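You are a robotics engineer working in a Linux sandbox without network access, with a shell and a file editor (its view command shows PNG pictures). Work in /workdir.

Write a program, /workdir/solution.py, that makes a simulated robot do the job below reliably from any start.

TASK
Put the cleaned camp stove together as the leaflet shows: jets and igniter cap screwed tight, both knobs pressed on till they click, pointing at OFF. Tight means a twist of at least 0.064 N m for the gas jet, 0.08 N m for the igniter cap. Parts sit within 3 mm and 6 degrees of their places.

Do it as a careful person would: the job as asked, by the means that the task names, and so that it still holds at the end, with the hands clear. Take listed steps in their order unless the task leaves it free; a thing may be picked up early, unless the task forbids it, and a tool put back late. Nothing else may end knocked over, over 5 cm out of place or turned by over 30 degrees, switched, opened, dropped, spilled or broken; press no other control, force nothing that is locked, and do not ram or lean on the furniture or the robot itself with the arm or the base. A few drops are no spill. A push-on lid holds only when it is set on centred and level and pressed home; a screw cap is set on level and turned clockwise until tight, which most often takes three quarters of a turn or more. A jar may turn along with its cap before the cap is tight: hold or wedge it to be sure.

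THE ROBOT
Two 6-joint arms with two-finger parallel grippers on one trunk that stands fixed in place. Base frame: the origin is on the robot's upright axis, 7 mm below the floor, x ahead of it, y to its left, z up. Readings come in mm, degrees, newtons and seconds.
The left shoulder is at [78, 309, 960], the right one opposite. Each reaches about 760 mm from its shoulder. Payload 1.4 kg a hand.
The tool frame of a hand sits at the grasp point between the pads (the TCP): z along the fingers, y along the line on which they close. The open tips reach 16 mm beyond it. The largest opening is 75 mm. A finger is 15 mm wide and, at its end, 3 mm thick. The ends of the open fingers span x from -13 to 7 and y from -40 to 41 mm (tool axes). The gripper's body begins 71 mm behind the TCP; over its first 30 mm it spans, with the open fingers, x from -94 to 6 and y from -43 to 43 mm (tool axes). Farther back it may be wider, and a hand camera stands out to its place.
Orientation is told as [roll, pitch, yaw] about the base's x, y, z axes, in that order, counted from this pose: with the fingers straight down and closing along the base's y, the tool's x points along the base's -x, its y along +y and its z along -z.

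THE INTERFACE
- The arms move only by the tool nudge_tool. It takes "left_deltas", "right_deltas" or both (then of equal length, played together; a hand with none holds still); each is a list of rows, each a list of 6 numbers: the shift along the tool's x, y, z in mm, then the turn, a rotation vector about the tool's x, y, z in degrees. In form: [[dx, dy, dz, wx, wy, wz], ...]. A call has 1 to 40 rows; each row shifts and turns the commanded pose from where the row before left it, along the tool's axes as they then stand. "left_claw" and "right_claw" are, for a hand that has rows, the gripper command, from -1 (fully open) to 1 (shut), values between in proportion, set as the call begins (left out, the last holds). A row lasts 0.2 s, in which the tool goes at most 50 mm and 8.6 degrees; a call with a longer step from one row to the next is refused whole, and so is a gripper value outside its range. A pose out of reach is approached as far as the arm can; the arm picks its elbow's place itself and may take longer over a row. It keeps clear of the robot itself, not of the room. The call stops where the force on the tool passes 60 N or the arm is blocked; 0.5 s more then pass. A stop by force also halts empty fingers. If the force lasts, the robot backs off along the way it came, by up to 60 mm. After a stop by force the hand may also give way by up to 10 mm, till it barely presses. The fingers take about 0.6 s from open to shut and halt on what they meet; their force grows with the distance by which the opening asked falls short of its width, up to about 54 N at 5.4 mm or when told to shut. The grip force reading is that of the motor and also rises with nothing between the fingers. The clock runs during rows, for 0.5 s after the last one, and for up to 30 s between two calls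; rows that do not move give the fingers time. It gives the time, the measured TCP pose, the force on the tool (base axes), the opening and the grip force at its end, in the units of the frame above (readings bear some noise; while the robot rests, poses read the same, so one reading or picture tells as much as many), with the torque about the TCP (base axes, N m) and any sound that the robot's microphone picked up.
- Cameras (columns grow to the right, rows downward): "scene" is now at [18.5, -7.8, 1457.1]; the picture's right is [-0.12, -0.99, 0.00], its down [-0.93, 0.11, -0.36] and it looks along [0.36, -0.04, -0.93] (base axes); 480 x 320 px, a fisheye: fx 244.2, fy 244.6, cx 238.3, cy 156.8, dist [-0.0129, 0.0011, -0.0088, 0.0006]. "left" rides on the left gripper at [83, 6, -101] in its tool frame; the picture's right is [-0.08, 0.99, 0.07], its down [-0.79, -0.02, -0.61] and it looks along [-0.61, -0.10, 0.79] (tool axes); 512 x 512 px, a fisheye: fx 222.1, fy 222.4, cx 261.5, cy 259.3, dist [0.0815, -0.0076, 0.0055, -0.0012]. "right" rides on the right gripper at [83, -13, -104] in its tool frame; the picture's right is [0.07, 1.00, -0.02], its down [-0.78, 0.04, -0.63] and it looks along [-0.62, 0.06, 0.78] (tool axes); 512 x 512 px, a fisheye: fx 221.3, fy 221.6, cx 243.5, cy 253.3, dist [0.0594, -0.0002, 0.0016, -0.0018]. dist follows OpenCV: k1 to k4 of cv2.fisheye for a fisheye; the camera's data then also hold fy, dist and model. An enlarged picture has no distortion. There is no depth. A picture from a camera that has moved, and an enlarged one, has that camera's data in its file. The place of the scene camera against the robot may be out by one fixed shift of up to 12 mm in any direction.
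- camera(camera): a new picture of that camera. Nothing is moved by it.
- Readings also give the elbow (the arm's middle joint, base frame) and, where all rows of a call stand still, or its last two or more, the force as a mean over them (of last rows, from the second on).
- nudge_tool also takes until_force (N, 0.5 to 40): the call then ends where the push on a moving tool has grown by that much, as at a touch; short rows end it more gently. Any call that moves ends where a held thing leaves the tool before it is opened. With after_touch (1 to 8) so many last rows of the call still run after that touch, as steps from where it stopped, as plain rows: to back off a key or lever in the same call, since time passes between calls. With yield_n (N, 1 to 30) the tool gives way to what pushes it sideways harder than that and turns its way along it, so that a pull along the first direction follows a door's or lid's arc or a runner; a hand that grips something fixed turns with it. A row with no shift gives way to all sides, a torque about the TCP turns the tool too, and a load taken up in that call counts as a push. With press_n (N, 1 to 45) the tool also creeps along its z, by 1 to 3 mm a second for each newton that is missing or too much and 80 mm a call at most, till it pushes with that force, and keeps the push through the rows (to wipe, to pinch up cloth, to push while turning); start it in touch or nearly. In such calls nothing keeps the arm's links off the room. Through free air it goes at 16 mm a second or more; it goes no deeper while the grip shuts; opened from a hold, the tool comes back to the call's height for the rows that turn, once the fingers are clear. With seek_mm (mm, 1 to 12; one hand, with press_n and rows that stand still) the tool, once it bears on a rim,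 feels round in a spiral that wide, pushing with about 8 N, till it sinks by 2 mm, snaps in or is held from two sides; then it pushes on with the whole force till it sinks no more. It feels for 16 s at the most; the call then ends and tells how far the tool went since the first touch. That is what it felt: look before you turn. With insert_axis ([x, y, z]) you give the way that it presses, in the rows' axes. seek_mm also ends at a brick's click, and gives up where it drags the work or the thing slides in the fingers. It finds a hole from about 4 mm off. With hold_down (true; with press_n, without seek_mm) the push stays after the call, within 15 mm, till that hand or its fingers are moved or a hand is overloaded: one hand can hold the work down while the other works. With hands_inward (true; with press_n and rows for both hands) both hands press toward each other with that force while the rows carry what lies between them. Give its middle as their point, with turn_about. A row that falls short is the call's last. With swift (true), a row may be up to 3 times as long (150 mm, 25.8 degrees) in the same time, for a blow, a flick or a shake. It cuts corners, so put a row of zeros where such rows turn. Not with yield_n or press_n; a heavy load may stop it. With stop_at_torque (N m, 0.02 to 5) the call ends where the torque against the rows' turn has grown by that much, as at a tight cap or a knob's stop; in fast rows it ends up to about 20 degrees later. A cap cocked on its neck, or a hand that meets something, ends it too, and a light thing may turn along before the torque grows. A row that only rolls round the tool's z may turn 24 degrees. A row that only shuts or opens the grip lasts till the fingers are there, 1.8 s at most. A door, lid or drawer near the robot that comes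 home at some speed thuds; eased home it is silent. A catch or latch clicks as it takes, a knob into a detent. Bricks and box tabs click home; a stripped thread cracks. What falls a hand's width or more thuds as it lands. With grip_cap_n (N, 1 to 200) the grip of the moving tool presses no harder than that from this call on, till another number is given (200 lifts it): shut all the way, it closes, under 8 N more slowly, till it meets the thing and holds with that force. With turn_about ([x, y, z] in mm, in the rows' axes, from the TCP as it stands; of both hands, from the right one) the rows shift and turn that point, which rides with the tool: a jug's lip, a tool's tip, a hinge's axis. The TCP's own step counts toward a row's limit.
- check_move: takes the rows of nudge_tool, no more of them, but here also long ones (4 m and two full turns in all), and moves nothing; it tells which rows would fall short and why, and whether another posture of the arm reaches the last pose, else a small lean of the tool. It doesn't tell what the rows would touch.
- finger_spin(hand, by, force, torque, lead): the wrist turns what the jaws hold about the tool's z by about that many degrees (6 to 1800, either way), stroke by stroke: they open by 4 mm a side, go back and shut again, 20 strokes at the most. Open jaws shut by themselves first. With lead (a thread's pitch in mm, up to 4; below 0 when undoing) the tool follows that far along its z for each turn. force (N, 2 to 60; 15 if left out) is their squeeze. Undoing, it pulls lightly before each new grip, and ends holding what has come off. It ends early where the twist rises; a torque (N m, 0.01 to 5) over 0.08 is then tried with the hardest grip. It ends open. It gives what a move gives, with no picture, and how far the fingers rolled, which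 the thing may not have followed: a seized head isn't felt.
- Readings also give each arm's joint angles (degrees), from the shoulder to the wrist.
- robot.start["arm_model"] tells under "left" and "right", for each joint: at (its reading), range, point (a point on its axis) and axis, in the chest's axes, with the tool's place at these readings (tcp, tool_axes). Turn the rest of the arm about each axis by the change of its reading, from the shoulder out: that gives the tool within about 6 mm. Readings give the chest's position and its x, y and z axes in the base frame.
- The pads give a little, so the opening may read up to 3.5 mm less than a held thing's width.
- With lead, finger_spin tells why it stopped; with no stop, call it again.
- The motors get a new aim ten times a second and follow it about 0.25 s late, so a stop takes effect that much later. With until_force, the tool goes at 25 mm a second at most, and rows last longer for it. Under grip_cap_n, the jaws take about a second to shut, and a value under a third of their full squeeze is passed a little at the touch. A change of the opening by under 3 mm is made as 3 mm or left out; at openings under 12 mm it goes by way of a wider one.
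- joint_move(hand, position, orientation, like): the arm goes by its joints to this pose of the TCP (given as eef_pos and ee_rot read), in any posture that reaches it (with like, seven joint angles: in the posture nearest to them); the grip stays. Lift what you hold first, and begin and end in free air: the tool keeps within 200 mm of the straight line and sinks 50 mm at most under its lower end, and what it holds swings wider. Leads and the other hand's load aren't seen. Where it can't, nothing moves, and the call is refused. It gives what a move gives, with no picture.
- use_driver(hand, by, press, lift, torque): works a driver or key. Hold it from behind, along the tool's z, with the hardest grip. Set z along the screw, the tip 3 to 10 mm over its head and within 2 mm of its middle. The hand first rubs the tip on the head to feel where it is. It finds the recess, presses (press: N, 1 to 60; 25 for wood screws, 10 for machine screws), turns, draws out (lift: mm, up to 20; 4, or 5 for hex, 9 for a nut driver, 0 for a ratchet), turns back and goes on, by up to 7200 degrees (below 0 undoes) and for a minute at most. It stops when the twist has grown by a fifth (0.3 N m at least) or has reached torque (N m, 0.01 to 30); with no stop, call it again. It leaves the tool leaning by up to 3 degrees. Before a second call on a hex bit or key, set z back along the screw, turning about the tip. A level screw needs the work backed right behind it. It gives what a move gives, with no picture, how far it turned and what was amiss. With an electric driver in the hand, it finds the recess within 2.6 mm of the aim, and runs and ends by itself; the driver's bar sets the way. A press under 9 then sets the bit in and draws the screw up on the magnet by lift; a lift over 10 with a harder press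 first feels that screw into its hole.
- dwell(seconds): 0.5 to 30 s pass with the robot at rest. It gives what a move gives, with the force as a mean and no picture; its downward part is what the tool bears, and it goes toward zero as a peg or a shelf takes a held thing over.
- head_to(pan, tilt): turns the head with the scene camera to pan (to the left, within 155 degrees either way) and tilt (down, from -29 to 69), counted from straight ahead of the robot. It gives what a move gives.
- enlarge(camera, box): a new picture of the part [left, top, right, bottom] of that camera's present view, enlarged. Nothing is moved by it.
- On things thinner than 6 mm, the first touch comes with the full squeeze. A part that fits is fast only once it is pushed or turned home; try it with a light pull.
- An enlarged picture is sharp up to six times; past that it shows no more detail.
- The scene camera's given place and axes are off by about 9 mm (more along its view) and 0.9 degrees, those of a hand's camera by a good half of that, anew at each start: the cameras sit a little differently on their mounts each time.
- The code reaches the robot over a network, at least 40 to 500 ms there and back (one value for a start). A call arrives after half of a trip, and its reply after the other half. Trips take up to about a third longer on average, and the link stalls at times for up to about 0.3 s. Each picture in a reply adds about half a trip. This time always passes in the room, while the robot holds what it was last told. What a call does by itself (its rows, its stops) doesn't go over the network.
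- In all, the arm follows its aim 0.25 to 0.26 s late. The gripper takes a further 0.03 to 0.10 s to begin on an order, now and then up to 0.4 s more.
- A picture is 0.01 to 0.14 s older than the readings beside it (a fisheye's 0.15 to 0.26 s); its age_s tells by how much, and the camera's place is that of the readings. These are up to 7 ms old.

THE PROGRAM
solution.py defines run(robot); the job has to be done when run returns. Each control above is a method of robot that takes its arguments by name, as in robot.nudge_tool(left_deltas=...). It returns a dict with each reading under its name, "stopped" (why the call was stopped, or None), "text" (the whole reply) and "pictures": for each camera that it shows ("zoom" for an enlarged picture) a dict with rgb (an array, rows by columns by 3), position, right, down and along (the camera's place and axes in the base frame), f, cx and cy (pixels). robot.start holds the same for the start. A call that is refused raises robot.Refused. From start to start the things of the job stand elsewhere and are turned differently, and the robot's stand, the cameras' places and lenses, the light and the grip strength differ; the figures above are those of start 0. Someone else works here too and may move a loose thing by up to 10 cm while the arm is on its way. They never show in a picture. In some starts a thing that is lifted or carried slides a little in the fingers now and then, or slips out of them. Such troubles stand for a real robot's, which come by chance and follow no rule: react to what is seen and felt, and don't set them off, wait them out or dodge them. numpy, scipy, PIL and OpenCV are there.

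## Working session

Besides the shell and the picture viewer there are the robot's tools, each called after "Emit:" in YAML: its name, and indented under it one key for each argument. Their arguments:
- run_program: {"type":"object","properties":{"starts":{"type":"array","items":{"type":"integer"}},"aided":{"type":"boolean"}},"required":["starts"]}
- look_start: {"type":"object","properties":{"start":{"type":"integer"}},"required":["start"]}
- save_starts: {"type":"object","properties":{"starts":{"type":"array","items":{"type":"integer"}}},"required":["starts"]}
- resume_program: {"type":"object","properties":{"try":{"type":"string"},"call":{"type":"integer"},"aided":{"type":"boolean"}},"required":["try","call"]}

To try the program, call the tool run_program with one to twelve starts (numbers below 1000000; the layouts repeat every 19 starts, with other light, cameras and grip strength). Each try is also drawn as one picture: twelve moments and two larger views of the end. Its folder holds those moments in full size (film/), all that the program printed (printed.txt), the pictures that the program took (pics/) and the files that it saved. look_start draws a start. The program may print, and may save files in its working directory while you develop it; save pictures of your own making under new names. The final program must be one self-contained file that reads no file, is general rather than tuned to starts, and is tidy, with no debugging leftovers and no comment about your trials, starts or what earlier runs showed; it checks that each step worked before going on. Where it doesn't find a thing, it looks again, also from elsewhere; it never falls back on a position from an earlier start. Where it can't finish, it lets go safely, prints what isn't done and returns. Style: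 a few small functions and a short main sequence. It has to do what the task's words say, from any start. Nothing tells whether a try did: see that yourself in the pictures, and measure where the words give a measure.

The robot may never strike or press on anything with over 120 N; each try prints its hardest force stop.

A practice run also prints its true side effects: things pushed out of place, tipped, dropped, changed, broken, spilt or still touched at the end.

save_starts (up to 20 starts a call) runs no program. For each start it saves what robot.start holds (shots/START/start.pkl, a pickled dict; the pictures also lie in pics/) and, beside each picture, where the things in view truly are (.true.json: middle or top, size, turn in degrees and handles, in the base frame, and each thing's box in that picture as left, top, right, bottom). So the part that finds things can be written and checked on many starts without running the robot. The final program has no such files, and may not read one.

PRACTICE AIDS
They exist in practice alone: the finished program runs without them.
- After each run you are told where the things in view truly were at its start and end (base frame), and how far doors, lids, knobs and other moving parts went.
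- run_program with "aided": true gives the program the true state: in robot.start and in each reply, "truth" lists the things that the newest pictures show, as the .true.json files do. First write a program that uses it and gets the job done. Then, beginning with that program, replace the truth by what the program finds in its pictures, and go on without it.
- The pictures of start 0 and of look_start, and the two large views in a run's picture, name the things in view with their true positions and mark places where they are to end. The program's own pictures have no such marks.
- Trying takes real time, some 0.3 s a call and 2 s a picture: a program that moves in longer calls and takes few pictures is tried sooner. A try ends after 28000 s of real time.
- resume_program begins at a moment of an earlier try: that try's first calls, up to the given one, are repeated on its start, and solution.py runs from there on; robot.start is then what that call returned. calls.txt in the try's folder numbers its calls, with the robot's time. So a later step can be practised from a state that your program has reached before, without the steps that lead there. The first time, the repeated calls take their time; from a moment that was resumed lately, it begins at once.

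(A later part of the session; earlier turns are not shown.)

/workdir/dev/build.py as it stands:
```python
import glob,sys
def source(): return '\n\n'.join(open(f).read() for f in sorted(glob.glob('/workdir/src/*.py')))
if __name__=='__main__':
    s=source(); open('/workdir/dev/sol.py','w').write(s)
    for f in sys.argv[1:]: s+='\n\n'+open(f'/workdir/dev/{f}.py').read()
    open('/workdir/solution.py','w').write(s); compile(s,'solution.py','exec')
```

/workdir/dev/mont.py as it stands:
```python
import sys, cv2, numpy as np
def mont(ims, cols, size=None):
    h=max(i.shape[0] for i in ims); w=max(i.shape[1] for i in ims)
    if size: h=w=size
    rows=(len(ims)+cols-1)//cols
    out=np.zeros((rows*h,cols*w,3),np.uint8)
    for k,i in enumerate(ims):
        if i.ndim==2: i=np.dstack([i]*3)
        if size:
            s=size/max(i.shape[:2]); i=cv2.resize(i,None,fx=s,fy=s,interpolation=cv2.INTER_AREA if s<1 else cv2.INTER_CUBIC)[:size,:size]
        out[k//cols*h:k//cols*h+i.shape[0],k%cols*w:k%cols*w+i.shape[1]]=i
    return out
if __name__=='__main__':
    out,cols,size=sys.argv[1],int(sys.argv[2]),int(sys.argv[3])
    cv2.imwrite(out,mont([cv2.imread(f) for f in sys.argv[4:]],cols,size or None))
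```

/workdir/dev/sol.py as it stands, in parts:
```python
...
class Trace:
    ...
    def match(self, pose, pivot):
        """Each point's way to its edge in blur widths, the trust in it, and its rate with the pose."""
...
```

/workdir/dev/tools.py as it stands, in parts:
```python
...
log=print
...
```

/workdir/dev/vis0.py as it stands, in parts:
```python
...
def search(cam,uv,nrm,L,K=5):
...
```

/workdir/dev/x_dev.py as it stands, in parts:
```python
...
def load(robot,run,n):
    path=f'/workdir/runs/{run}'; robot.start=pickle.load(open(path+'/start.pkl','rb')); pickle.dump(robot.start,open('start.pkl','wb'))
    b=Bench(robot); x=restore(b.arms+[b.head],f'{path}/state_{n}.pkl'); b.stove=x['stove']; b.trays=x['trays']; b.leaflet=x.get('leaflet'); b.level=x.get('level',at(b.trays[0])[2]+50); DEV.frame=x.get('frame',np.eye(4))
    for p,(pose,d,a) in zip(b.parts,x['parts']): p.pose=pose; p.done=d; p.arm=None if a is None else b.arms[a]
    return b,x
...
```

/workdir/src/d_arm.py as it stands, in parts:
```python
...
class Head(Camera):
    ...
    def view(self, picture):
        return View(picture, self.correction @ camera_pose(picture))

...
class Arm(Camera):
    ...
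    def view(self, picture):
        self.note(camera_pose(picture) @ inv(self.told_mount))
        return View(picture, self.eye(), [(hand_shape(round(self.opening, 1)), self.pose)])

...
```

View /tmp/m.png

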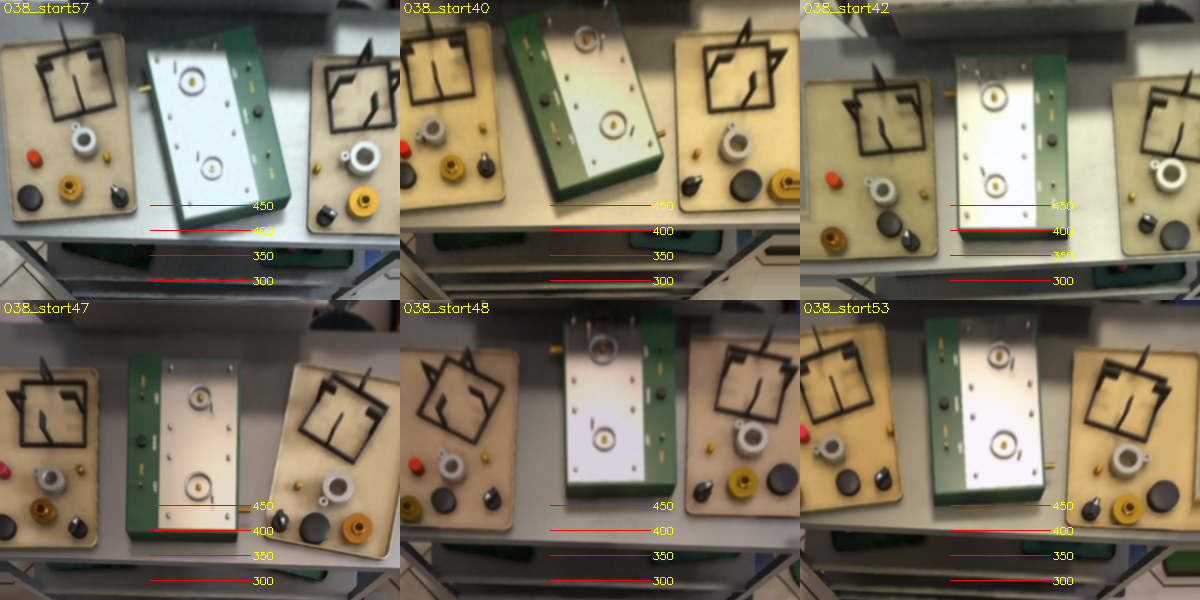

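```bash
cd /workdir && grep "LEFT\|RESTS" runs/038_start48/log.txt | sed 's/  */ /g; s/\[ /[/g; s/ \]/]/g' | cut -c1-140; grep "attempt" runs/038_start48/log.txt | sed 's/  */ /g; s/\[ /[/g; s/ \]/]/g' | awk 'NR%12==1' | cut -c1-100; echo; dev/R 038_start42 590 665 150 | grep -v "stage\|again\|hover\|attempt\|find_\|stove \[" | sed 's/ M \[[^F]*/ /g'
```

```text
[178 t384] LEFT large gas jet gap [0.8 -0.2 -0.3 0.2 -0.4 0.1] true [0. -0.6 -0.2 111.] sc [0.58 0.66]
[233 t534] LEFT small gas jet gap [-0.5 -0.4 -0.8 -0.3 -0.1 0.2] true [-0.2 0. -0.2 -6.] sc [0.59 0.67]
[260 t595] LEFT large burner head gap [2.3 0.8 -0.7 -0.1 -0.1 -0.7] true [0.7 -0.2 0. -1.] sc [0.55 0.55]
[306 t675] LEFT small burner head gap [0.5 -0.2 -0.5 0.2 0.4 -1.4] true [0.4 -0.6 0. -2.] sc [0.53 0.53]
[329 t717] LEFT large flame ring gap [1.8 0.8 -1.2 -0.3 0.2 -0.] true [1.1 0.4 -0.7 92.] sc [0.58 0.59]
[352 t767] LEFT small flame ring gap [-1.1 -0.1 -1.7 0.4 -0.2 -0.] true [-1.1 1.1 -0.7 3.] sc [0.59 0.6]
[393 t840] LEFT large burner cap gap [1. 1.1 -0.3 0. -0. 0.] true [1.1 0.4 -0.7 -90.] sc [0.43 0.5]
[420 t890] LEFT small burner cap gap [-0.5 1.5 -1. -0. -0.1 0.] true [-1. 2.1 -0.7 147.] sc [0.61 0.65]
[443 t942] LEFT large pan support gap [-0.1 -0.4 -1.1 0.1 0.4 0.3] true [0. -0.6 0. 0.] sc [0.6 0.6]
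[472 t1006] LEFT small pan support gap [-0.9 -1.4 -1.5 -0.2 -0.1 0.3] true [-1. 2.1 1. 180.] sc [0.58 0.68]
[545 t1200] LEFT igniter cap gap [0.4 -0.3 0. -0.3 -0.2 -0.] true [-0.5 1.6 10. -151.] sc [0.65 0.61]
[693 t1526] RESTS large gas knob gap [-1.6 -0.6 2.3 0.1 -0.2 -1.4] true [-0.5 0.3 12. -1.] sc [0.53 0.63]
[705 t1553] LEFT large gas knob gap [0.8 1. 0.3 -0.7 -0.2 -2.4] true [-0.5 0.3 11. -2.] sc [0.57 0.68]
[731 t1615] RESTS small gas knob gap [0.9 0.4 1.9 -0.4 -0.5 2.] true [-0.7 0.9 9. 4.] sc [0.63 0.63]
[745 t1642] LEFT small gas knob gap [-0.1 1.1 1.6 -0.6 -0.2 3.6] true [-0.7 0.9 8. 4.] sc [0.64 0.6]
[45 t102] fit#22 attempt 0.57 [-1.32 3.07 0.26 0.06 0.21 0.22]
[178 t384] fit#74 attempt 0.58 [2.73 -2.35 1.03 0.51 -0.13 -0.09]
[233 t534] fit#93 attempt 0.59 [-0. 0.01 0.01 0.19 0.27 0.01]
[325 t711] fit#155 attempt 0.63 [-0.11 -1.68 -0.9 0.28 -0.08 -0.1]
[371 t806] fit#185 attempt 0.62 [0.48 -2.27 -0.2 0.23 -0.1 -0.27]
[407 t872] fit#216 attempt 0.60 [-0.55 -2.98 -2. 0.11 -0.07 -0.25]
[459 t980] fit#246 attempt 0.62 [1.27 -2.22 -1.57 -0.2 0.02 0.13]
[507 t1089] fit#273 attempt 0.58 [0.36 0.17 -0.22 -1.63 -1.31 0.06]
[583 t1289] fit#298 attempt 0.51 [-1.21 2.61 -0.09 -2.27 -1.52 0.04]
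[631 t1384] fit#332 attempt 0.56 [-0.12 -0.22 -0.58 -0.32 -0.36 -0.04]
[674 t1472] fit#363 attempt 0.56 [1.2 0.55 -0.42 -2.63 -1.46 0.25]
[686 t1507] fit#379 attempt 0.57 [0.6 -2.13 0.75 -1.9 -1.08 -0.52]
[724 t1598] fit#401 attempt 0.59 [2.97 -0.3 -6.19 -2.55 -1.47 -0.62]
[816 t1767] fit#452 attempt 0.50 [-0.04 -5.99 -0.88 -1.97 -1.36 0.07]
[892 t1909] fit#499 attempt 0.48 [0.29 -5.88 -0.78 -1.84 -1.28 0.09]

[592 t1031] fit#213 trace_part 0.67 [0.08 -0.25 0.17 -0.19 -0.03 -0.52]
[592 t1031] lowered gap [0.4 -0.5 1.7 -0.2 0.1 -0.5] true [1.1 0.7 1. 5.] sc [0.68 0.67] F [0.6 0.4 5.5] 
[596 t1036] fit#215 trace_part 0.71 [0.03 -0.23 1.71 0.33 -0.65 2.48]
[596 t1036] RESTS large gas knob gap [0. -0.2 1.7 0.3 -0.7 2.5] true [0.1 0.8 1. 5.] sc [0.66 0.71]
[598 t1041] on top [1.01 2.22 -2.38]
[599 t1043] on top [0.33 1.29 -1.89]
[600 t1044] on top [-1.22 -0.31 0.57]
[601 t1046] press 12 [-1.29 0.34 -4.78] [1.5 0. 13.8]
[602 t1047] press 18 [-4.4 0.66 -9.11] [0.3 0. 18.5]
[603 t1049] TEXT nudge_tool heard: snap
[603 t1049] press 24 [-7.3 1.7 -15.64] [-0.2 0.8 23.2]
[603 t1049] snap at 24 F [-0.2 0.8 23.2] 
[607 t1052] fit#217 trace_part 0.66 [-0.83 0.31 0.77 0.13 -0.04 4.26]
[607 t1052] LEFT large gas knob gap [-0.8 0.4 0.8 0.2 -0. 4.3] true [0.1 0.8 0. 5.] sc [0.72 0.66]
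[607 t1052] TROUBLE the large gas knob sits badly
[621 t1062] STATE 621
[621 t1062] PLAN large gas knob right 6.2 6.2 [580. 18. 823. 0. -40. 67.] HOME [581. 18. 823. -0. -40. 64.]
[624 t1075] fit#225 trace_part 0.67 [0.39 1.88 1.94 -0.08 0.05 1.71]
[627 t1079] fit#226 trace_part 0.66 [-0.01 0.23 -0.32 0.21 0.05 -0.76]
[627 t1079] seen large gas knob [-0.3 1.5 1.6 -1. 0.2] to go [3.49 -4.26 -0.76]
[629 t1081] fit#227 trace_part 0.65 [1.32 -2.06 -0.14 -0. 0.09 0.6]
[629 t1081] seen large gas knob [1. -0.6 1.5 -0.4 0.1] to go [2.07 -1.44 0.48]
[632 t1086] pull 3 [579.95 18.64 827.73] [591.23 24.97 873.99] F [4.1 3.4 -11.3] 
[633 t1087] pull 6 [579.45 19.03 828.84] [599.3 31.06 895.12] F [-2. -1. -14.3] 
[634 t1088] pull 9 [579.74 18.44 830.15] [606.52 36.72 916.95] F [5.4 2.4 -16.7] 
[635 t1089] pull 12 [579.42 18.02 831.38] [612.84 41.95 939.44] F [-3.5 -1. -18.4] 
[636 t1090] pull 15 [579.52 17.43 833.28] [612.07 44. 954.62] F [-0.2 0.3 -19.7] 
[637 t1092] pull 18 [578.97 15.23 836.13] [600.96 41.43 957.57] F [12.6 6.2 -19.] 
[638 t1093] pull 21 [573.95 10.24 836.01] [588.9 38.43 960.18] F [13.2 7.1 -20.1] 
[639 t1095] TROUBLE the right arm is too soft for this force
[653 t1106] spot large gas knob 0.8 [99.8 -210.4 -0.3 114.1 0.]
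[659 t1114] spot large gas knob 1.44 [-2.8 -0. -0. -34.5 0.]
[659 t1114] STATE 659
[659 t1114] PLAN large gas knob right 6.4 6.4 [564. 5. 823. -0. -40. 41.] HOME [571. 2. 823. 0. -40. 70.]
[662 t1123] fit#235 trace_part 0.41 [2.78 1.87 1.45 -0.17 0.11 3.72]
[662 t1123] fit#236 trace_part 0.48 [-8.44 -5.16 6.95 -10.2 8.73 7.97]
[662 t1123] TROUBLE the large gas knob is not where it was expected
```

```bash
cd /workdir && for s in 42 53 57; do echo == $s; awk '/PLAN.*knob/{p=1} p' runs/038_start$s/log.txt | grep "PLAN\|held\|lowered\|RESTS\|LEFT\|snap at" | sed 's/  */ /g; s/\[ /[/g; s/ \]/]/g; s/ F \[.*//' | cut -c1-130 | head -17; done; cat dev/M; dev/M 038_start42 4 330 208 209 211 213 215 217 226 235
```

```text
== 42
[554 t962] PLAN large gas knob left 21.1 10.1 [374. 299. 777. 0. 0. -12.] STOPOVER [446. 404. 777. 0. 0. 80.]
[563 t986] held 32.1 [-1.6 1.8 2.5 -1. 0.2] rose [-1.98 -0.51 27.27]
[568 t999] PLAN large gas knob left 8.0 8.0 [438. 405. 778. 0. -40. -10.] HOME [579. 26. 824. 0. -40. -6.]
[579 t1014] held 32.7 [0.7 1.7 4.1 -3.7 1.] rose [-2.18 -1.09 26.41]
[586 t1025] lowered gap [-0. -1.2 10.4 0.3 -0.1 -0.4] true [1.1 -0.3 10. 4.] sc [0.66 0.69]
[592 t1031] lowered gap [0.4 -0.5 1.7 -0.2 0.1 -0.5] true [1.1 0.7 1. 5.] sc [0.68 0.67]
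[596 t1036] RESTS large gas knob gap [0. -0.2 1.7 0.3 -0.7 2.5] true [0.1 0.8 1. 5.] sc [0.66 0.71]
[603 t1049] snap at 24
[607 t1052] LEFT large gas knob gap [-0.8 0.4 0.8 0.2 -0. 4.3] true [0.1 0.8 0. 5.] sc [0.72 0.66]
[621 t1062] PLAN large gas knob right 6.2 6.2 [580. 18. 823. 0. -40. 67.] HOME [581. 18. 823. -0. -40. 64.]
[659 t1114] PLAN large gas knob right 6.4 6.4 [564. 5. 823. -0. -40. 41.] HOME [571. 2. 823. 0. -40. 70.]
[676 t1133] PLAN large gas knob right 6.6 6.6 [563. 3. 823. 0. -40. 53.] HOME [572. 2. 823. 0. -40. 80.]
[693 t1165] PLAN large gas knob right 6.5 6.5 [563. 3. 823. -0. -40. 54.] HOME [572. 2. 823. 0. -40. 80.]
== 53
[547 t1026] PLAN small gas knob right inf 14.2 [439. -289. 768. 0. 0. 5.] STOPOVER [430. -7. 815. 0. 0. -60.]
[559 t1055] held 33.0 [-4.1 1.6 1.5 -1.2 0.5] rose [-1.02 0.58 25.65]
[564 t1067] PLAN small gas knob left 10.1 10.1 [425. -4. 815. -0. -40. -40.] HOME [641. -4. 818. 0. -41. -41.]
[574 t1085] held 32.3 [1.6 1.7 1.8 -0.5 0.9] rose [-0.11 2.74 27.16]
[581 t1096] lowered gap [-1. 0.4 10.5 -0.2 0.1 0.1] true [-1. 1.7 10. 0.] sc [0.66 0.68]
[587 t1110] lowered gap [-6.9 2.8 12.7 0.4 1.7 -0.2] true [-6. 3.7 12. 0.] sc [0.66 0.68]
[593 t1120] lowered gap [0.3 -0.5 1.9 0.4 0.4 -0.6] true [1. 0.7 1. -1.] sc [0.61 0.66]
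[597 t1125] RESTS small gas knob gap [-0.1 -0.1 1.8 0. 0.3 0.1] true [0. 0.7 1. -1.] sc [0.62 0.63]
[607 t1149] snap at 18
[611 t1152] LEFT small gas knob gap [-0.3 -0.4 3.5 -0.1 0.2 -3.5] true [0. 0.7 0. -5.] sc [0.56 0.66]
[625 t1166] PLAN small gas knob left 13.0 13.0 [639. -3. 814. -0. -40. -45.] HOME [633. -2. 814. -0. -40. -41.]
[650 t1216] held 32.3 [3.2 -3. 5.2 -1.6 0.9] rose [-0.71 1.92 19.59]
[657 t1227] lowered gap [-0.6 0. 1.7 0.1 -0.3 0.9] true [0. 0.7 1. 1.] sc [0.64 0.67]
[661 t1232] RESTS small gas knob gap [0.1 -0.2 1.8 0.2 0.2 1.2] true [1. -0.3 1. 1.] sc [0.63 0.64]
[667 t1247] snap at 18
[671 t1250] LEFT small gas knob gap [0.8 -0.7 0.8 0. -0. 1.] true [1. -0.3 0. 0.] sc [0.64 0.66]
[671 t1250] PLAN large gas knob left 5.4 5.4 [501. 119. 768. 0. 0. -73.] HOME [483. -6. 815. -1. -0. 60.]
== 57
[689 t1141] PLAN large gas knob right inf 10.4 [408. -287. 810. 0. 0. 35.] STOPOVER [460. -296. 810. 0. 0. -80.]
[698 t1162] held 32.4 [-0.3 -3.3 1.9 -0.4 1.4] rose [-1.09 -1.51 28.71]
[703 t1176] PLAN large gas knob right 7.9 7.9 [457. -304. 811. -0. -40. 70.] HOME [627. -135. 860. -0. -40. 52.]
[712 t1191] held 32.4 [1.2 -0.3 0.5 1. 0.4] rose [-2.58 1.6 28.17]
[719 t1201] lowered gap [-0. 0.1 1.8 -0.8 0.2 0.6] true [-0.8 -0.8 1. -0.] sc [0.66 0.69]
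[723 t1207] RESTS large gas knob gap [-0.3 -0. 2.2 0.1 -0.3 0.6] true [-0.8 -0.8 1. 1.] sc [0.61 0.69]
[734 t1227] snap at 42
[738 t1231] LEFT large gas knob gap [-0.4 0.1 0.6 0.2 -0.1 0.2] true [-0.8 -0.8 0. 1.] sc [0.66 0.69]
[738 t1231] PLAN small gas knob right 6.7 6.7 [447. 113. 811. 0. -35. 38.] HOME [471. -167. 859. -0. -35. 92.]
[747 t1251] held 32.4 [-4.1 4.4 5.9 -0.1 0.5] rose [-1.69 -1.44 24.34]
[754 t1266] lowered gap [-0.1 -1. 2.2 0.2 0. -0.3] true [-0.8 0.1 1. -1.] sc [0.62 0.62]
[758 t1271] RESTS small gas knob gap [-1.6 3.1 0.7 0.2 -0.2 -1.3] true [-0.8 0.1 1. -1.] sc [0.56 0.7]
[771 t1285] PLAN small gas knob right 3.5 3.5 [471. -164. 856. 0. 0. -70.] HOME [469. -164. 856. 0. 0. -68.]
[780 t1304] held 32.4 [0.6 2.3 2.6 0. 0.4] rose [-2.14 -0.68 27.27]
[787 t1312] lowered gap [-0.2 0.5 2. 0.2 0.1 0.3] true [-0.8 0.1 1. -0.] sc [0.71 0.71]
[791 t1317] RESTS small gas knob gap [-0.1 0.2 1.7 0.7 0.1 -0.3] true [-0.8 0.1 1. -1.] sc [0.72 0.7]
[801 t1337] snap at 36
#!/bin/bash
# M run cols size n_i ...
r=$1; c=$2; s=$3; shift 3; f=""; for k in "$@"; do n=${k%_*}; i=0; [[ $k == *_* ]] && i=${k#*_}; f="$f runs/$r/dbg/$(printf %04d $n)_$i.jpg"; done; python3 dev/mont.py /tmp/m.png $c $s $f
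```

View /tmp/m.png

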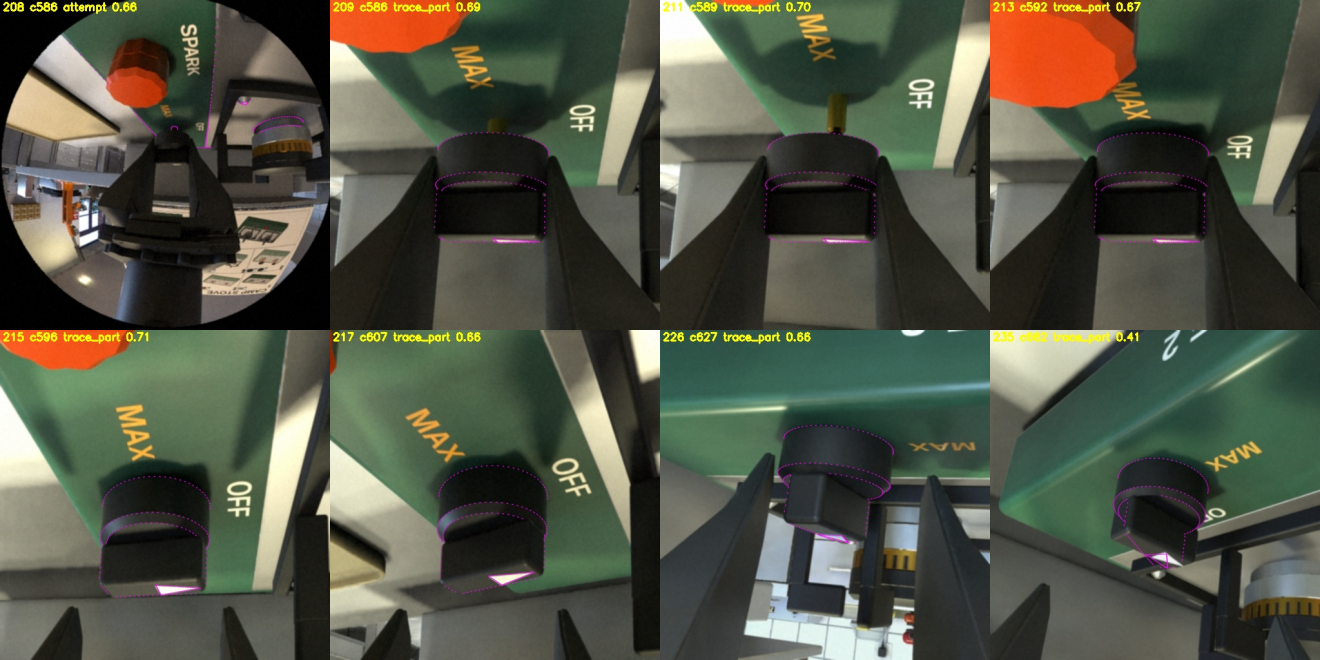

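```bash
cd /workdir && grep -h "] pull\|snap at" runs/038_start{48,53}/log.txt | sed 's/  */ /g; s/\[ /[/g; s/ \]/]/g; s/ M \[.*open/ open/' | cut -c1-130; ls runs/038_start42/pics | sed -n '200,204p'; cd dev; cat > replay.py <<'E'
from tools import *
import re,os
def cases(pattern,what):
    for d in sorted(glob.glob(f'/workdir/runs/{pattern}')):
        st=arm=name=None
        for l in open(d+'/log.txt'):
            m=re.match(r'\[(\d+) t\d+\] (.*)',l)
            if not m: continue
            n,t=int(m[1]),m[2]
            if t.startswith('STATE'): st=n
            k=re.match(r'PLAN (.*) (left|right) ',t)
            if k: name,arm=k[1],k[2]
            k=re.match(r'(hover|lowered|RESTS|LEFT).*gap \[(.*?)\] true \[(.*?)\]',t)
            if k and re.search(what,k[1]+' '+name): yield os.path.basename(d),st,n,name,arm,k[1],np.array(k[2].split(),float),np.array(k[3].split(),float)
E
sed -n '594,597p' /workdir/runs/038_start42/calls.txt
```

```text
[701 t1549] snap at 30 F [3. 0.7 25.6] open 0.0 ff 43.7
[741 t1638] snap at 36 F [-0.8 0.9 32.9] open 0.0 ff 41.1
[607 t1149] snap at 18 F [0.2 0.3 19.] open 0.0 ff 40.0
[644 t1208] pull 3 [644.35 -3.76 822.88] [652.35 -6.08 869.99] F [10.7 -7.1 -9.7] open 32.3 ff 51.0
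[645 t1210] pull 6 [644.66 -4.88 824.17] [661.73 -11.66 894.75] F [4.2 -3.9 -10.4] open 32.3 ff 51.6
[646 t1211] pull 9 [644.24 -3.58 824.86] [670.01 -16.75 920.37] F [9.5 -6.8 -15.3] open 32.3 ff 51.5
[647 t1212] pull 12 [644.24 -3.19 825.56] [677.11 -21.3 946.79] F [2. -2.2 -16.8] open 32.3 ff 51.1
[648 t1213] pull 15 [672.75 -17. 977.31] [666.52 -18.71 948.76] F [-2.5 1.5 -0.1] open 32.3 ff 51.4
[667 t1247] snap at 18 F [0.2 -0.5 17.7] open 0.0 ff 40.1
333_zoom.png
336_zoom.json
336_zoom.png
339_left.json
339_left.png
594 1035.9 s nudge_tool
595 1036.1 s camera
596 1036.3 s enlarge
597 1039.0 s nudge_tool
```

```bash
cd /workdir && python3 - <<'E'
import re,glob,numpy as np
out=[];low=[]
for f in sorted(glob.glob('/workdir/runs/03[68]*/log.txt')):
    knob=False
    for l in open(f):
        if 'PLAN' in l: knob='knob' in l; lean=-float(re.search(r'\[([^\]]*)\] (HOME|STOP)',l)[1].split()[4])
        if not knob: continue
        m=re.search(r'trace_part \S+ \[(.*?)\]',l)
        if m: ch=float(m[1].split()[-1])
        m=re.search(r'seen .*?\[(.*?)\] to go',l)
        if m: e0=float(m[1].split()[3])
        m=re.search(r'held \S+ \[(.*?)\] rose',l)
        if m: e1=float(m[1].split()[3]); out.append((lean,round(ch-e1+e0,1),e0,e1))
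        m=re.search(r'lowered gap \[(.*?)\] true \[(.*?)\]',l)
        if m: low.append((lean,round(float(m[1].split()[-1])-float(m[2].split()[-1]),1)))
print('turn in gripping',sorted(o[1] for o in out))
print('err before',np.percentile(np.abs([o[2] for o in out]),[50,90,100]),'after',np.percentile(np.abs([o[3] for o in out]),[50,90,100]))
print([l for l in low if abs(l[1])>1.6],len(low))
E
dev/R 038_start42 568 586 140 | grep "seen\|held\|trace_part\|hover"; dev/R 038_start53 597 607 140 | grep "on top\|press"
```

```text
turn in gripping [-7.0, -1.4, -1.1, -1.1, -1.1, -1.0, -1.0, -0.9, -0.8, -0.7, -0.7, -0.6, -0.5, -0.5, -0.3, -0.3, -0.2, -0.2, -0.2, -0.2, -0.2, -0.2, -0.2, -0.1, -0.1, -0.1, -0.1, -0.1, -0.1, -0.1, -0.1, -0.0, 0.0, 0.0, 0.0, -0.0, 0.0, 0.0, 0.0, -0.0, 0.1, 0.1, 0.1, 0.1, 0.2, 0.2, 0.2, 0.2, 0.3, 0.3, 0.3, 0.3, 0.4, 0.4, 0.5, 0.6, 0.6, 0.6, 0.6, 0.8, 0.8, 0.9, 1.0, 1.0, 1.1, 1.1, 1.2, 1.2, 1.2, 1.2, 1.3, 1.4, 1.5]
err before [ 0.4   1.64 64.  ] after [ 0.4   1.54 61.2 ]
[(40.0, -2.1), (40.0, -4.4), (40.0, -5.5), (40.0, -1.9), (40.0, 1.7), (40.0, -3.1)] 59
[571 t1005] fit#202 trace_part 0.69 [1.87 -1.88 3.72 0.72 -0.37 -0.92]
[574 t1009] fit#203 trace_part 0.69 [-0.84 0.15 0.31 0.53 -0.37 -1.29]
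[574 t1009] seen large gas knob [-0.5 0.6 3.7 -3. 0.6] to go [-0.74 2.91 2.89]
[576 t1011] fit#204 trace_part 0.70 [-0.24 1.45 0.12 0.56 -0.33 -0.58]
[576 t1011] seen large gas knob [-0.8 2. 3.8 -3.6 0.7] to go [-0.15 0.9 1.95]
[579 t1014] fit#205 trace_part 0.68 [0.4 -0.38 0.18 -0.07 -0.48 -0.75]
[579 t1014] held 32.7 [0.7 1.7 4.1 -3.7 1.] rose [-2.18 -1.09 26.41]
[583 t1021] fit#207 trace_part 0.67 [-0.31 -0.17 0.3 -0.18 -0.18 -0.6]
[583 t1021] hover gap [-2.4 -1.9 26. -0.7 -0.2 -1.] true [-1. -1.2 25. 3.] sc [0.66 0.67]
[586 t1025] fit#209 trace_part 0.69 [-0.04 -0.47 0.11 0.06 -0.11 -0.37]
[599 t1134] on top [-1.85 1.74 -5.09]
[600 t1136] on top [0.17 -0.5 4.26]
[601 t1138] on top [-1.34 1.42 0.41]
[602 t1140] on top [-2.35 0.53 0.12]
[603 t1142] on top [1.77 0.18 0.02]
[604 t1144] on top [0.57 -1.91 0.45]
[605 t1146] on top [0.17 1.1 0.28]
[606 t1147] press 12 [-2.88 -0.9 -6.01] [-0.6 -0.2 11.5]
[607 t1149] press 18 [-5.29 -0.02 -11.18] [0.2 0.3 19.]
```

```bash
cd /workdir && grep "seen.*knob" runs/03[68]*/log.txt | grep "64\. " | cut -c1-130; for s in 47 55; do echo == $s; awk '/PLAN.*head/{p=1} /PLAN.*ring/{p=0} p' runs/038_start$s/log.txt | grep "PLAN\|held\|lowered\|LEFT\|TROUBLE\|again.*head\|spot" | sed 's/  */ /g; s/\[ /[/g; s/ \]/]/g; s/ F \[.*//; s/ t[0-9]*\]/]/' | cut -c1-112 ; done
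```

```text
runs/036_start32/log.txt:[499 t938] seen large gas knob [ -2.4   0.   -1.6 -64.    0.7] to go [ 0.08 -0.17  0.34]
== 47
[205] PLAN small burner head left inf 15.2 [473. 325. 789. 0. 0. -80.] STOPOVER [460. 293. 789. 0. 0. 50.]
[219] held 45.4 [-4. 1.6 1. 0.7 0.8] rose [-2.7 -3.04 32.84]
[224] PLAN small burner head left 12.7 12.7 [453. 295. 789. 0. -40. -10.] HOME [598. 36. 835. 0. -40. 19.]
[236] TEXT nudge_tool stopped in row 6 (left hand): the held thing left the tool; the commanded pose is now the 
[237] TROUBLE stopped in row 6 (left hand): the held thing left the tool; the commanded pose is now the measured
[259] again large burner head 0.66 [1.2 -2.8 -0.3 -0. 0.]
[260] again small burner head 0.68 [-1.3 1.7 -0.3 0.1 0.]
[260] PLAN small burner head left 13.0 13.0 [448. 288. 789. -0. -40. -7.] HOME [598. 33. 835. 0. -40. 19.]
[269] held 45.4 [0.9 3.1 2.6 1.1 0.9] rose [-5.43 -0.19 25.38]
[276] lowered gap [-6.1 0.5 6. 7.2 -9.8 1.4] true [0.2 3.7 -1. 2.] sc [0.21 0.6]
[282] lowered gap [-1.7 -1.8 14.6 0.5 0.7 4.2] true [6.3 1.8 13. 3.] sc [0.59 0.6]
[288] lowered gap [-2.1 0.5 15.2 -0.3 2.1 0.8] true [5.9 3.1 13. -3.] sc [0.6 0.58]
[294] lowered gap [-1.7 -0. 15.1 -0.1 1.9 0.8] true [7. 2.1 13. -2.] sc [0.6 0.62]
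[300] lowered gap [-1.5 -1.4 14.8 0.3 1.5 0.6] true [6. 1.1 13. -2.] sc [0.59 0.63]
[306] lowered gap [-1.6 -0.1 14.8 0.1 1.5 0.2] true [5.9 2.1 13. -3.] sc [0.6 0.63]
[312] lowered gap [-1.3 -1.5 14.6 0.5 1.4 0.7] true [5.6 -0.2 12. -2.] sc [0.59 0.64]
[318] lowered gap [-1.6 -1.7 14.7 0.7 1.8 1.1] true [6.6 -0.2 12. -2.] sc [0.6 0.64]
[324] lowered gap [1.6 3.9 21.6 0.3 2.1 0.6] true [9.3 6. 19. -3.] sc [0.59 0.59]
[330] lowered gap [-1.1 4.5 22. 1.2 2.8 2.6] true [5.2 6.9 19. -4.] sc [0.59 0.6]
[331] TROUBLE the small burner head does not drop into its place
[358] again large burner head 0.66 [1.2 -2.8 -0.3 0. 0.]
[359] again small burner head 0.67 [-1. 1.7 -0.3 0.5 0.]
[359] PLAN small burner head left 12.2 12.2 [453. 287. 789. 0. -40. 12.] HOME [596. 33. 835. -0. -40. 19.]
[368] held 45.4 [0.3 4.5 2.8 1.3 1.3] rose [-6.19 0.48 25.88]
[375] lowered gap [-1.2 -1.3 -0.3 0. 0. 0.3] true [1.8 -0.5 0. 1.] sc [0.6 0.4]
[379] LEFT small burner head gap [-0.7 -0.8 -0.4 -0.5 0.2 0.2] true [0.8 -0.6 0. 1.] sc [0.51 0.61]
[379] PLAN large burner head right 2.9 2.9 [455. -228. 790. -0. -25. -31.] HOME [444. 36. 838. -0. -25. 60.]
[391] held 57.0 [3.1 1.5 -1.2 0.3 1.8] rose [-5.06 -0.87 24.74]
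[398] lowered gap [-0.2 -0.4 -0.3 -0. -0. 0.2] true [-0.3 1.2 0. -0.] sc [0.55 0.55]
[402] LEFT large burner head gap [-0.3 -0.2 -0.6 0.3 0.1 0.3] true [-0.3 1.2 0. -0.] sc [0.53 0.53]
== 55
[187] PLAN small burner head left 3.3 3.3 [530. 328. 800. 0. -30. 39.] HOME [589. 114. 847. 0. -30. -43.]
[197] held 45.4 [-0.2 5.8 0.4 0. 1.] rose [-2.96 1.95 26.27]
[204] lowered gap [2.6 2.6 3. 7.1 -4.3 1.5] true [0.4 -1. -1. 2.] sc [0.35 0.69]
[210] lowered gap [-5.3 -5. 18.5 1.2 -1.1 0.9] true [-7.3 -7.3 19. 1.] sc [0.59 0.59]
[216] lowered gap [2.3 2. -0.9 0.7 -0.1 0.2] true [1.2 0.2 0. -0.] sc [0.67 0.62]
[222] lowered gap [0.7 0.7 -1. -0.3 0.1 0.3] true [-0.7 -0.9 0. -0.] sc [0.56 0.57]
[226] LEFT small burner head gap [-0.2 0.3 -1.7 0.2 0.2 -0.3] true [-0.7 -0.9 0. -0.] sc [0.53 0.36]
[226] PLAN large burner head right inf 10.6 [515. -272. 800. -0. -10. -38.] STOPOVER [484. -109. 855. 0. -10. 70
[236] held 56.5 [2. -2.6 0.1 0.5 1.2] rose [-3.06 -3.08 22.39]
[241] PLAN large burner head left 7.3 7.3 [476. -104. 854. 0. -40. -50.] HOME [586. -58. 856. 0. -41. -23.]
[251] held 56.9 [5.3 -2.5 3.7 -0.5 1.5] rose [-1.77 6.52 16.24]
[258] lowered gap [1.1 2.5 -0.5 0.4 0.4 -0.2] true [-0.3 -1.4 0. 2.] sc [0.65 0.64]
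[264] lowered gap [1.6 2. 5.1 0.9 -0.9 0.2] true [-0.3 -1.4 5. 2.] sc [0.63 0.64]
[270] lowered gap [-7.9 0.7 9. 5. -0.8 3.2] true [-10.1 -3.1 7. 4.] sc [0.61 0.63]
[276] lowered gap [-3. -5.7 8.8 4.7 -1.9 -0.7] true [-5. -9.6 6. -0.] sc [0.61 0.63]
[282] lowered gap [1.2 3.5 2. 6.4 -3.3 0.1] true [-1.5 -0.4 -2. -0.] sc [0.6 0.65]
[288] lowered gap [1.7 3.4 2.5 7.4 -4. -0.1] true [-0.5 -0.3 -2. -0.] sc [0.61 0.66]
[294] lowered gap [1.6 3.5 2.4 7.5 -4. 0.] true [-0.5 -0.3 -3. -0.] sc [0.62 0.67]
[300] lowered gap [1.7 3.4 2.5 7.4 -4.2 -0.4] true [-0.5 -0.3 -3. -0.] sc [0.62 0.67]
[306] lowered gap [1.4 2.3 5.5 7.6 -4. -0.4] true [-0.5 -1.3 0. -0.] sc [0.6 0.74]
[312] lowered gap [1.6 -3. 9.3 5.2 -3. -0.7] true [-1.1 -7.4 6. -0.] sc [0.64 0.64]
[313] TROUBLE the large burner head does not drop into its place
[340] again large burner head 0.63 [0.7 -0.6 -0.3 -0.3 0.]
[340] PLAN large burner head left 4.5 4.5 [524. 287. 800. 0. -40. -25.] HOME [577. -50. 845. -0. -40. -23.]
[343] TROUBLE the large burner head is not where it was expected
[365] again large burner head 0.08 [-24.3 -50.7 -0.3 0.7 0.]
[365] spot large burner head 1.43 [-0.3 -0.9 -0.3 -0.2 0.]
[365] PLAN large burner head left 4.9 4.9 [551. 337. 800. 0. -40. -26.] HOME [577. -50. 845. 0. -40. -23.]
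[374] held 57.1 [1.7 -0.2 2.5 -2.7 0.9] rose [-5.7 0.48 20.8]
[378] TROUBLE the stove is not where it was expected
[405] again large burner head 0.63 [0.5 0.3 -0.3 -0.3 0.]
[405] PLAN large burner head left 4.5 4.5 [523. 287. 800. 0. -40. -21.] HOME [577. -50. 845. 0. -40. -23.]
[416] held 56.9 [1.9 -0.4 1.7 0. 1.1] rose [-4.99 1.36 22.18]
[423] lowered gap [1.2 2.4 -0.4 0.7 -0.4 0.1] true [-0.4 -0.4 0. 1.] sc [0.64 0.62]
[429] lowered gap [1.5 2. 5. 0.7 -0.9 -0.2] true [-0.3 -1.4 5. 2.] sc [0.63 0.63]
[435] lowered gap [0.9 2.1 -0.3 0.9 -0.5 -0.1] true [-1.4 -0.5 0. 2.] sc [0.63 0.63]
[439] LEFT large burner head gap [0.6 1. -0.6 0.4 0.2 -1.3] true [-0.4 -0.4 0. 2.] sc [0.58 0.58]
```

```bash
cd /workdir && dev/R 038_start47 269 279 120 | grep -v stage; dev/R 038_start55 201 204 120;  dev/R 038_start55 251 258 120 | grep -v stage; dev/R 038_start55 375 378 120
```

```text
[269 t585] fit#109 trace_part 0.60 [1.07 0.18 -0.21 -0.16 0.04 -0.25]
[269 t585] held 45.4 [0.9 3.1 2.6 1.1 0.9] rose [-5.43 -0.19 25.38]
[273 t593] fit#110 attempt 0.55 [6.38 2.26 3.73 0.15 -0.49 0.48]
[273 t593] fit#111 attempt 0.55 [6.39 2.26 3.72 0.15 -0.5 0.48]
[273 t593] fit#112 attempt 0.55 [0.01 -0. -0. 0.15 -0.49 -0.]
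[273 t593] fit#113 trace_part 0.58 [-0.01 0.24 -0.35 -0.06 0.15 -0.64]
[273 t593] fit#114 trace_part 0.59 [0.12 0.29 -0.37 -0.04 0.14 -0.62]
[273 t593] hover gap [8.9 4.1 23.7 0.2 -1.2 -1.2] true [13.9 6.2 23. -2.] sc [0.58 0.59]
[276 t601] fit#115 attempt 0.56 [-1.32 0.56 -2.5 0.07 -0.16 -0.03]
[276 t601] fit#116 attempt 0.56 [-1.32 0.55 -2.51 0.07 -0.16 -0.03]
[276 t601] fit#117 attempt 0.56 [-0. 0. 0.01 0.07 -0.16 -0.]
[276 t601] fit#118 trace_part 0.21 [-1.28 3.18 -1.88 -0.44 0.55 -0.38]
[276 t601] fit#119 trace_part 0.60 [0.66 0.13 -0.01 -7.15 11.1 1.06]
[276 t601] lowered gap [-6.1 0.5 6. 7.2 -9.8 1.4] true [0.2 3.7 -1. 2.] sc [0.21 0.6] F [1.7 -2.1 5.9] M [0.16 0.1 0.02]
[279 t608] fit#120 attempt 0.59 [-5.27 -3.11 2.05 0.2 -0.23 -0.13]
[279 t608] fit#121 attempt 0.59 [-5.26 -3.11 2.04 0.2 -0.24 -0.13]
[279 t608] fit#122 attempt 0.60 [-0.01 0.01 0.01 0.2 -0.23 -0.01]
[279 t608] fit#123 trace_part 0.60 [-0.47 -0.84 -0.2 0.24 0.9 -0.81]
[279 t608] hover gap [-3.7 -2. 12.4 -0.1 -1.1 -0.5] true [4.2 1.8 10. 2.] sc [0.6 0.6]
[201 t424] fit#60 attempt 0.63 [-1.21 -0.92 -0.42 -0.2 -0.36 -0.19]
[201 t424] fit#61 trace_part 0.63 [0.45 -0.19 0.04 -0.07 -0.16 0.12]
[201 t424] hover gap [-3. -0.1 24.4 -1. 0.1 0.4] true [-5.5 -3.2 25. 1.] sc [0.63 0.63]
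[204 t427] fit#62 attempt 0.62 [-1. 0.94 -1.54 0. -0.21 0.05]
[204 t427] fit#63 trace_part 0.35 [-0.55 0.12 -1.4 -0.49 -0.81 -0.68]
[204 t427] fit#64 trace_part 0.69 [0.21 0.21 0.79 -4.27 -5.96 1.99]
[204 t427] lowered gap [2.6 2.6 3. 7.1 -4.3 1.5] true [0.4 -1. -1. 2.] sc [0.35 0.69] F [-2.2 0.4 3.3] M [0.05 -0.02 -0.
[251 t519] fit#92 trace_part 0.64 [1.44 -1.64 -0.15 -0.22 -0.05 -0.41]
[251 t519] held 56.9 [5.3 -2.5 3.7 -0.5 1.5] rose [-1.77 6.52 16.24]
[255 t524] fit#93 attempt 0.54 [-5.42 3.56 -5.85 -0.24 -0.76 0.36]
[255 t524] fit#94 attempt 0.59 [-5.6 3.53 -5.75 -0.18 -0.74 0.49]
[255 t524] fit#95 attempt 0.61 [-0.02 0.01 0.02 -0.17 -0.72 0.]
[255 t524] fit#96 trace_part 0.63 [0.23 0.43 0.21 -0. -0.1 -0.62]
[255 t524] hover gap [-1.8 2.9 25.1 -1.1 0.5 -0.7] true [-4.4 -0.6 25. 1.] sc [0.61 0.63]
[258 t531] fit#97 attempt 0.64 [-4.57 1.59 -4.84 -0.24 -0.01 -0.1]
[258 t531] fit#98 attempt 0.64 [-4.57 1.58 -4.85 -0.24 -0.01 -0.1]
[258 t531] fit#99 attempt 0.65 [-0. 0.01 -0.01 -0.24 -0. 0.01]
[258 t531] fit#100 trace_part 0.64 [-0.09 0.42 0.24 0.11 0. -0.26]
[258 t531] lowered gap [1.1 2.5 -0.5 0.4 0.4 -0.2] true [-0.3 -1.4 0. 2.] sc [0.65 0.64] F [-3.2 2.7 0.9] M [-0.01 0.02 
[375 t672] stage [0. 0. 0.] [5.05 -0.74 9.16]
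[376 t676] stage [-0. 0. -0.] [1.17 -2.54 10.32]
[378 t676] fit#179 attempt 0.48 [2.77 -2.71 -2.86 -0.39 -0.51 0.28]
[378 t676] fit#180 attempt 0.48 [2.83 -2.73 -2.87 -0.41 -0.53 0.27]
[378 t676] fit#181 attempt 0.48 [-0.04 0.04 0.02 -0.37 -0.5 0.03]
[378 t676] TROUBLE the stove is not where it was expected
```

```bash
cd /workdir && python3 dev/mont.py /tmp/m.png 3 440 runs/038_start47/dbg/{0122_0,0122_1,0119_0}.jpg runs/038_start55/dbg/{0099_1,0181_0,0181_1}.jpg
```

```text
(no output)
```

View /tmp/m.png

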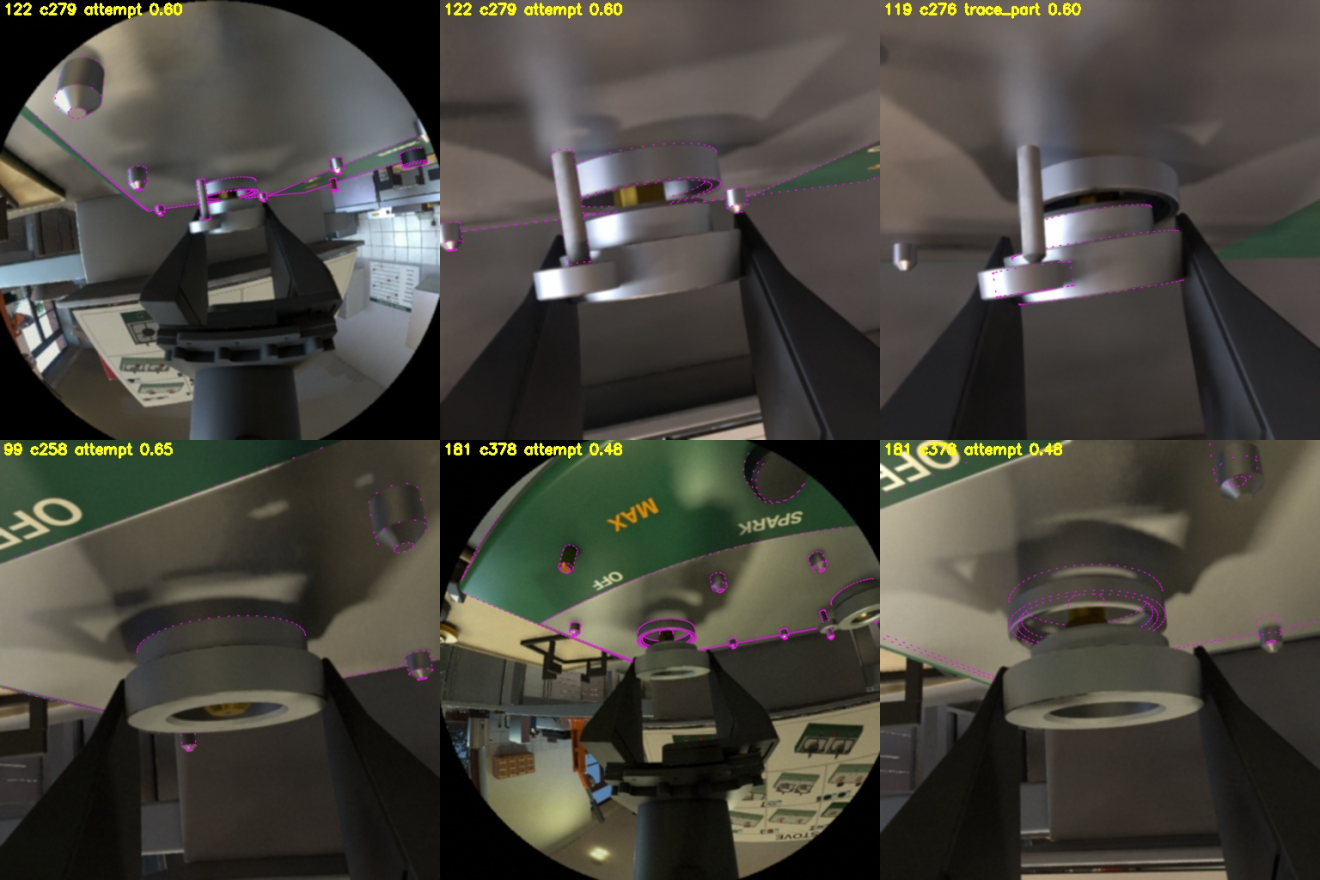

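```bash
cd /workdir/dev && cat > t_bias.py <<'E'
import re,glob,pickle,sys,numpy as np
R={}
for d in sorted(glob.glob(f'/workdir/runs/{sys.argv[1]}*')):
    for l in open(d+'/log.txt'):
        m=re.search(r'STATE (\d+)',l)
        if m: S=pickle.load(open(f'{d}/state_{m[1]}.pkl','rb'))[1]['stove']; sy=np.arctan2(S[1,0],S[0,0])
        m=re.search(r'PLAN (.*) (left|right) .*HOME \[(.*?)\]',l)
        if m: name=m[1]; v=np.array(m[3].split(),float); lean=-v[4]; a=np.radians(v[5])-sy; view=-np.array([np.cos(a),np.sin(a)]); first=True
        m=re.search(r'(hover|lowered|LEFT).*gap \[(.*?)\] true \[(.*?)\]',l)
        if m:
            g=np.array(m[2].split(),float); t=np.array(m[3].split(),float); e=g[:2]-t[:2]
            key=name if 'burner' in name or 'ring' in name else name.split()[-1]
            if m[1]=='hover' and first: R.setdefault(key,[]).append((lean,e@view,e@[-view[1],view[0]],g[2]-t[2])); first=False
for k,r in R.items():
    r=np.array(r); print(f'{k:20s}',*[f'| n{len(s)} along {s[:,1].mean():.1f}+-{s[:,1].std():.1f} side {s[:,2].mean():.1f}+-{s[:,2].std():.1f} z {s[:,3].mean():.1f}' for s in (r[r[:,0]<28],r[r[:,0]>=28]) if len(s)])
E
python3 t_bias.py '03[68]'
```

```text
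jet                  | n16 along -0.7+-0.7 side -0.1+-0.4 z -0.4 | n28 along -0.9+-0.6 side -0.2+-0.5 z 0.0
small burner head    | n10 along -1.9+-0.9 side 0.4+-0.4 z -1.0 | n13 along -3.9+-1.0 side -0.0+-0.5 z -0.3
large burner head    | n10 along -1.3+-1.0 side -0.3+-0.5 z -0.3 | n13 along -3.4+-0.6 side 0.1+-0.7 z 0.2
small flame ring     | n11 along -1.5+-0.7 side 0.0+-0.3 z -0.6 | n11 along -3.2+-0.7 side -0.1+-0.7 z -0.5
large flame ring     | n11 along -1.7+-0.9 side -0.2+-0.4 z -0.9 | n11 along -2.6+-0.8 side 0.3+-0.5 z -0.1
small burner cap     | n11 along -0.3+-0.7 side -0.1+-0.4 z 0.8 | n11 along 0.2+-0.7 side -0.3+-0.6 z 2.4
large burner cap     | n11 along -0.5+-0.8 side -0.2+-0.7 z 0.4 | n11 along 0.1+-0.5 side -0.1+-0.4 z 2.4
support              | n19 along -0.4+-0.6 side -0.1+-0.6 z 0.6 | n26 along -0.7+-0.7 side -0.2+-0.6 z 1.2
cap                  | n17 along -0.6+-0.7 side 0.1+-0.6 z -0.6 | n5 along -0.8+-0.3 side 0.2+-0.5 z 0.2
knob                 | n34 along 0.1+-0.5 side 0.0+-0.7 z -0.2 | n16 along 0.5+-1.0 side 0.3+-0.9 z -2.1
```

```bash
cd /workdir && r=$(awk '/PLAN small flame ring.*HOME/{p=1} p&&/hover/{print prev; exit} {prev=$0}' runs/038_start47/log.txt | sed 's/.*fit#\([0-9]*\).*/\1/'); python3 - <<E
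import cv2,numpy as np
fs=['runs/038_start47/dbg/0113_0.jpg','runs/038_start47/dbg/%04d_0.jpg'%$r]
ims=[]
for f in fs:
    im=cv2.imread(f); h=im.shape[0]; c=im[int(h*.28):int(h*.78),int(h*.15):int(h*.8)]; ims.append(cv2.resize(c,(700,540),interpolation=cv2.INTER_CUBIC)); print(im.shape)
cv2.imwrite('/tmp/m.png',np.hstack(ims))
E
```

```text
(512, 512, 3)
(512, 512, 3)
```

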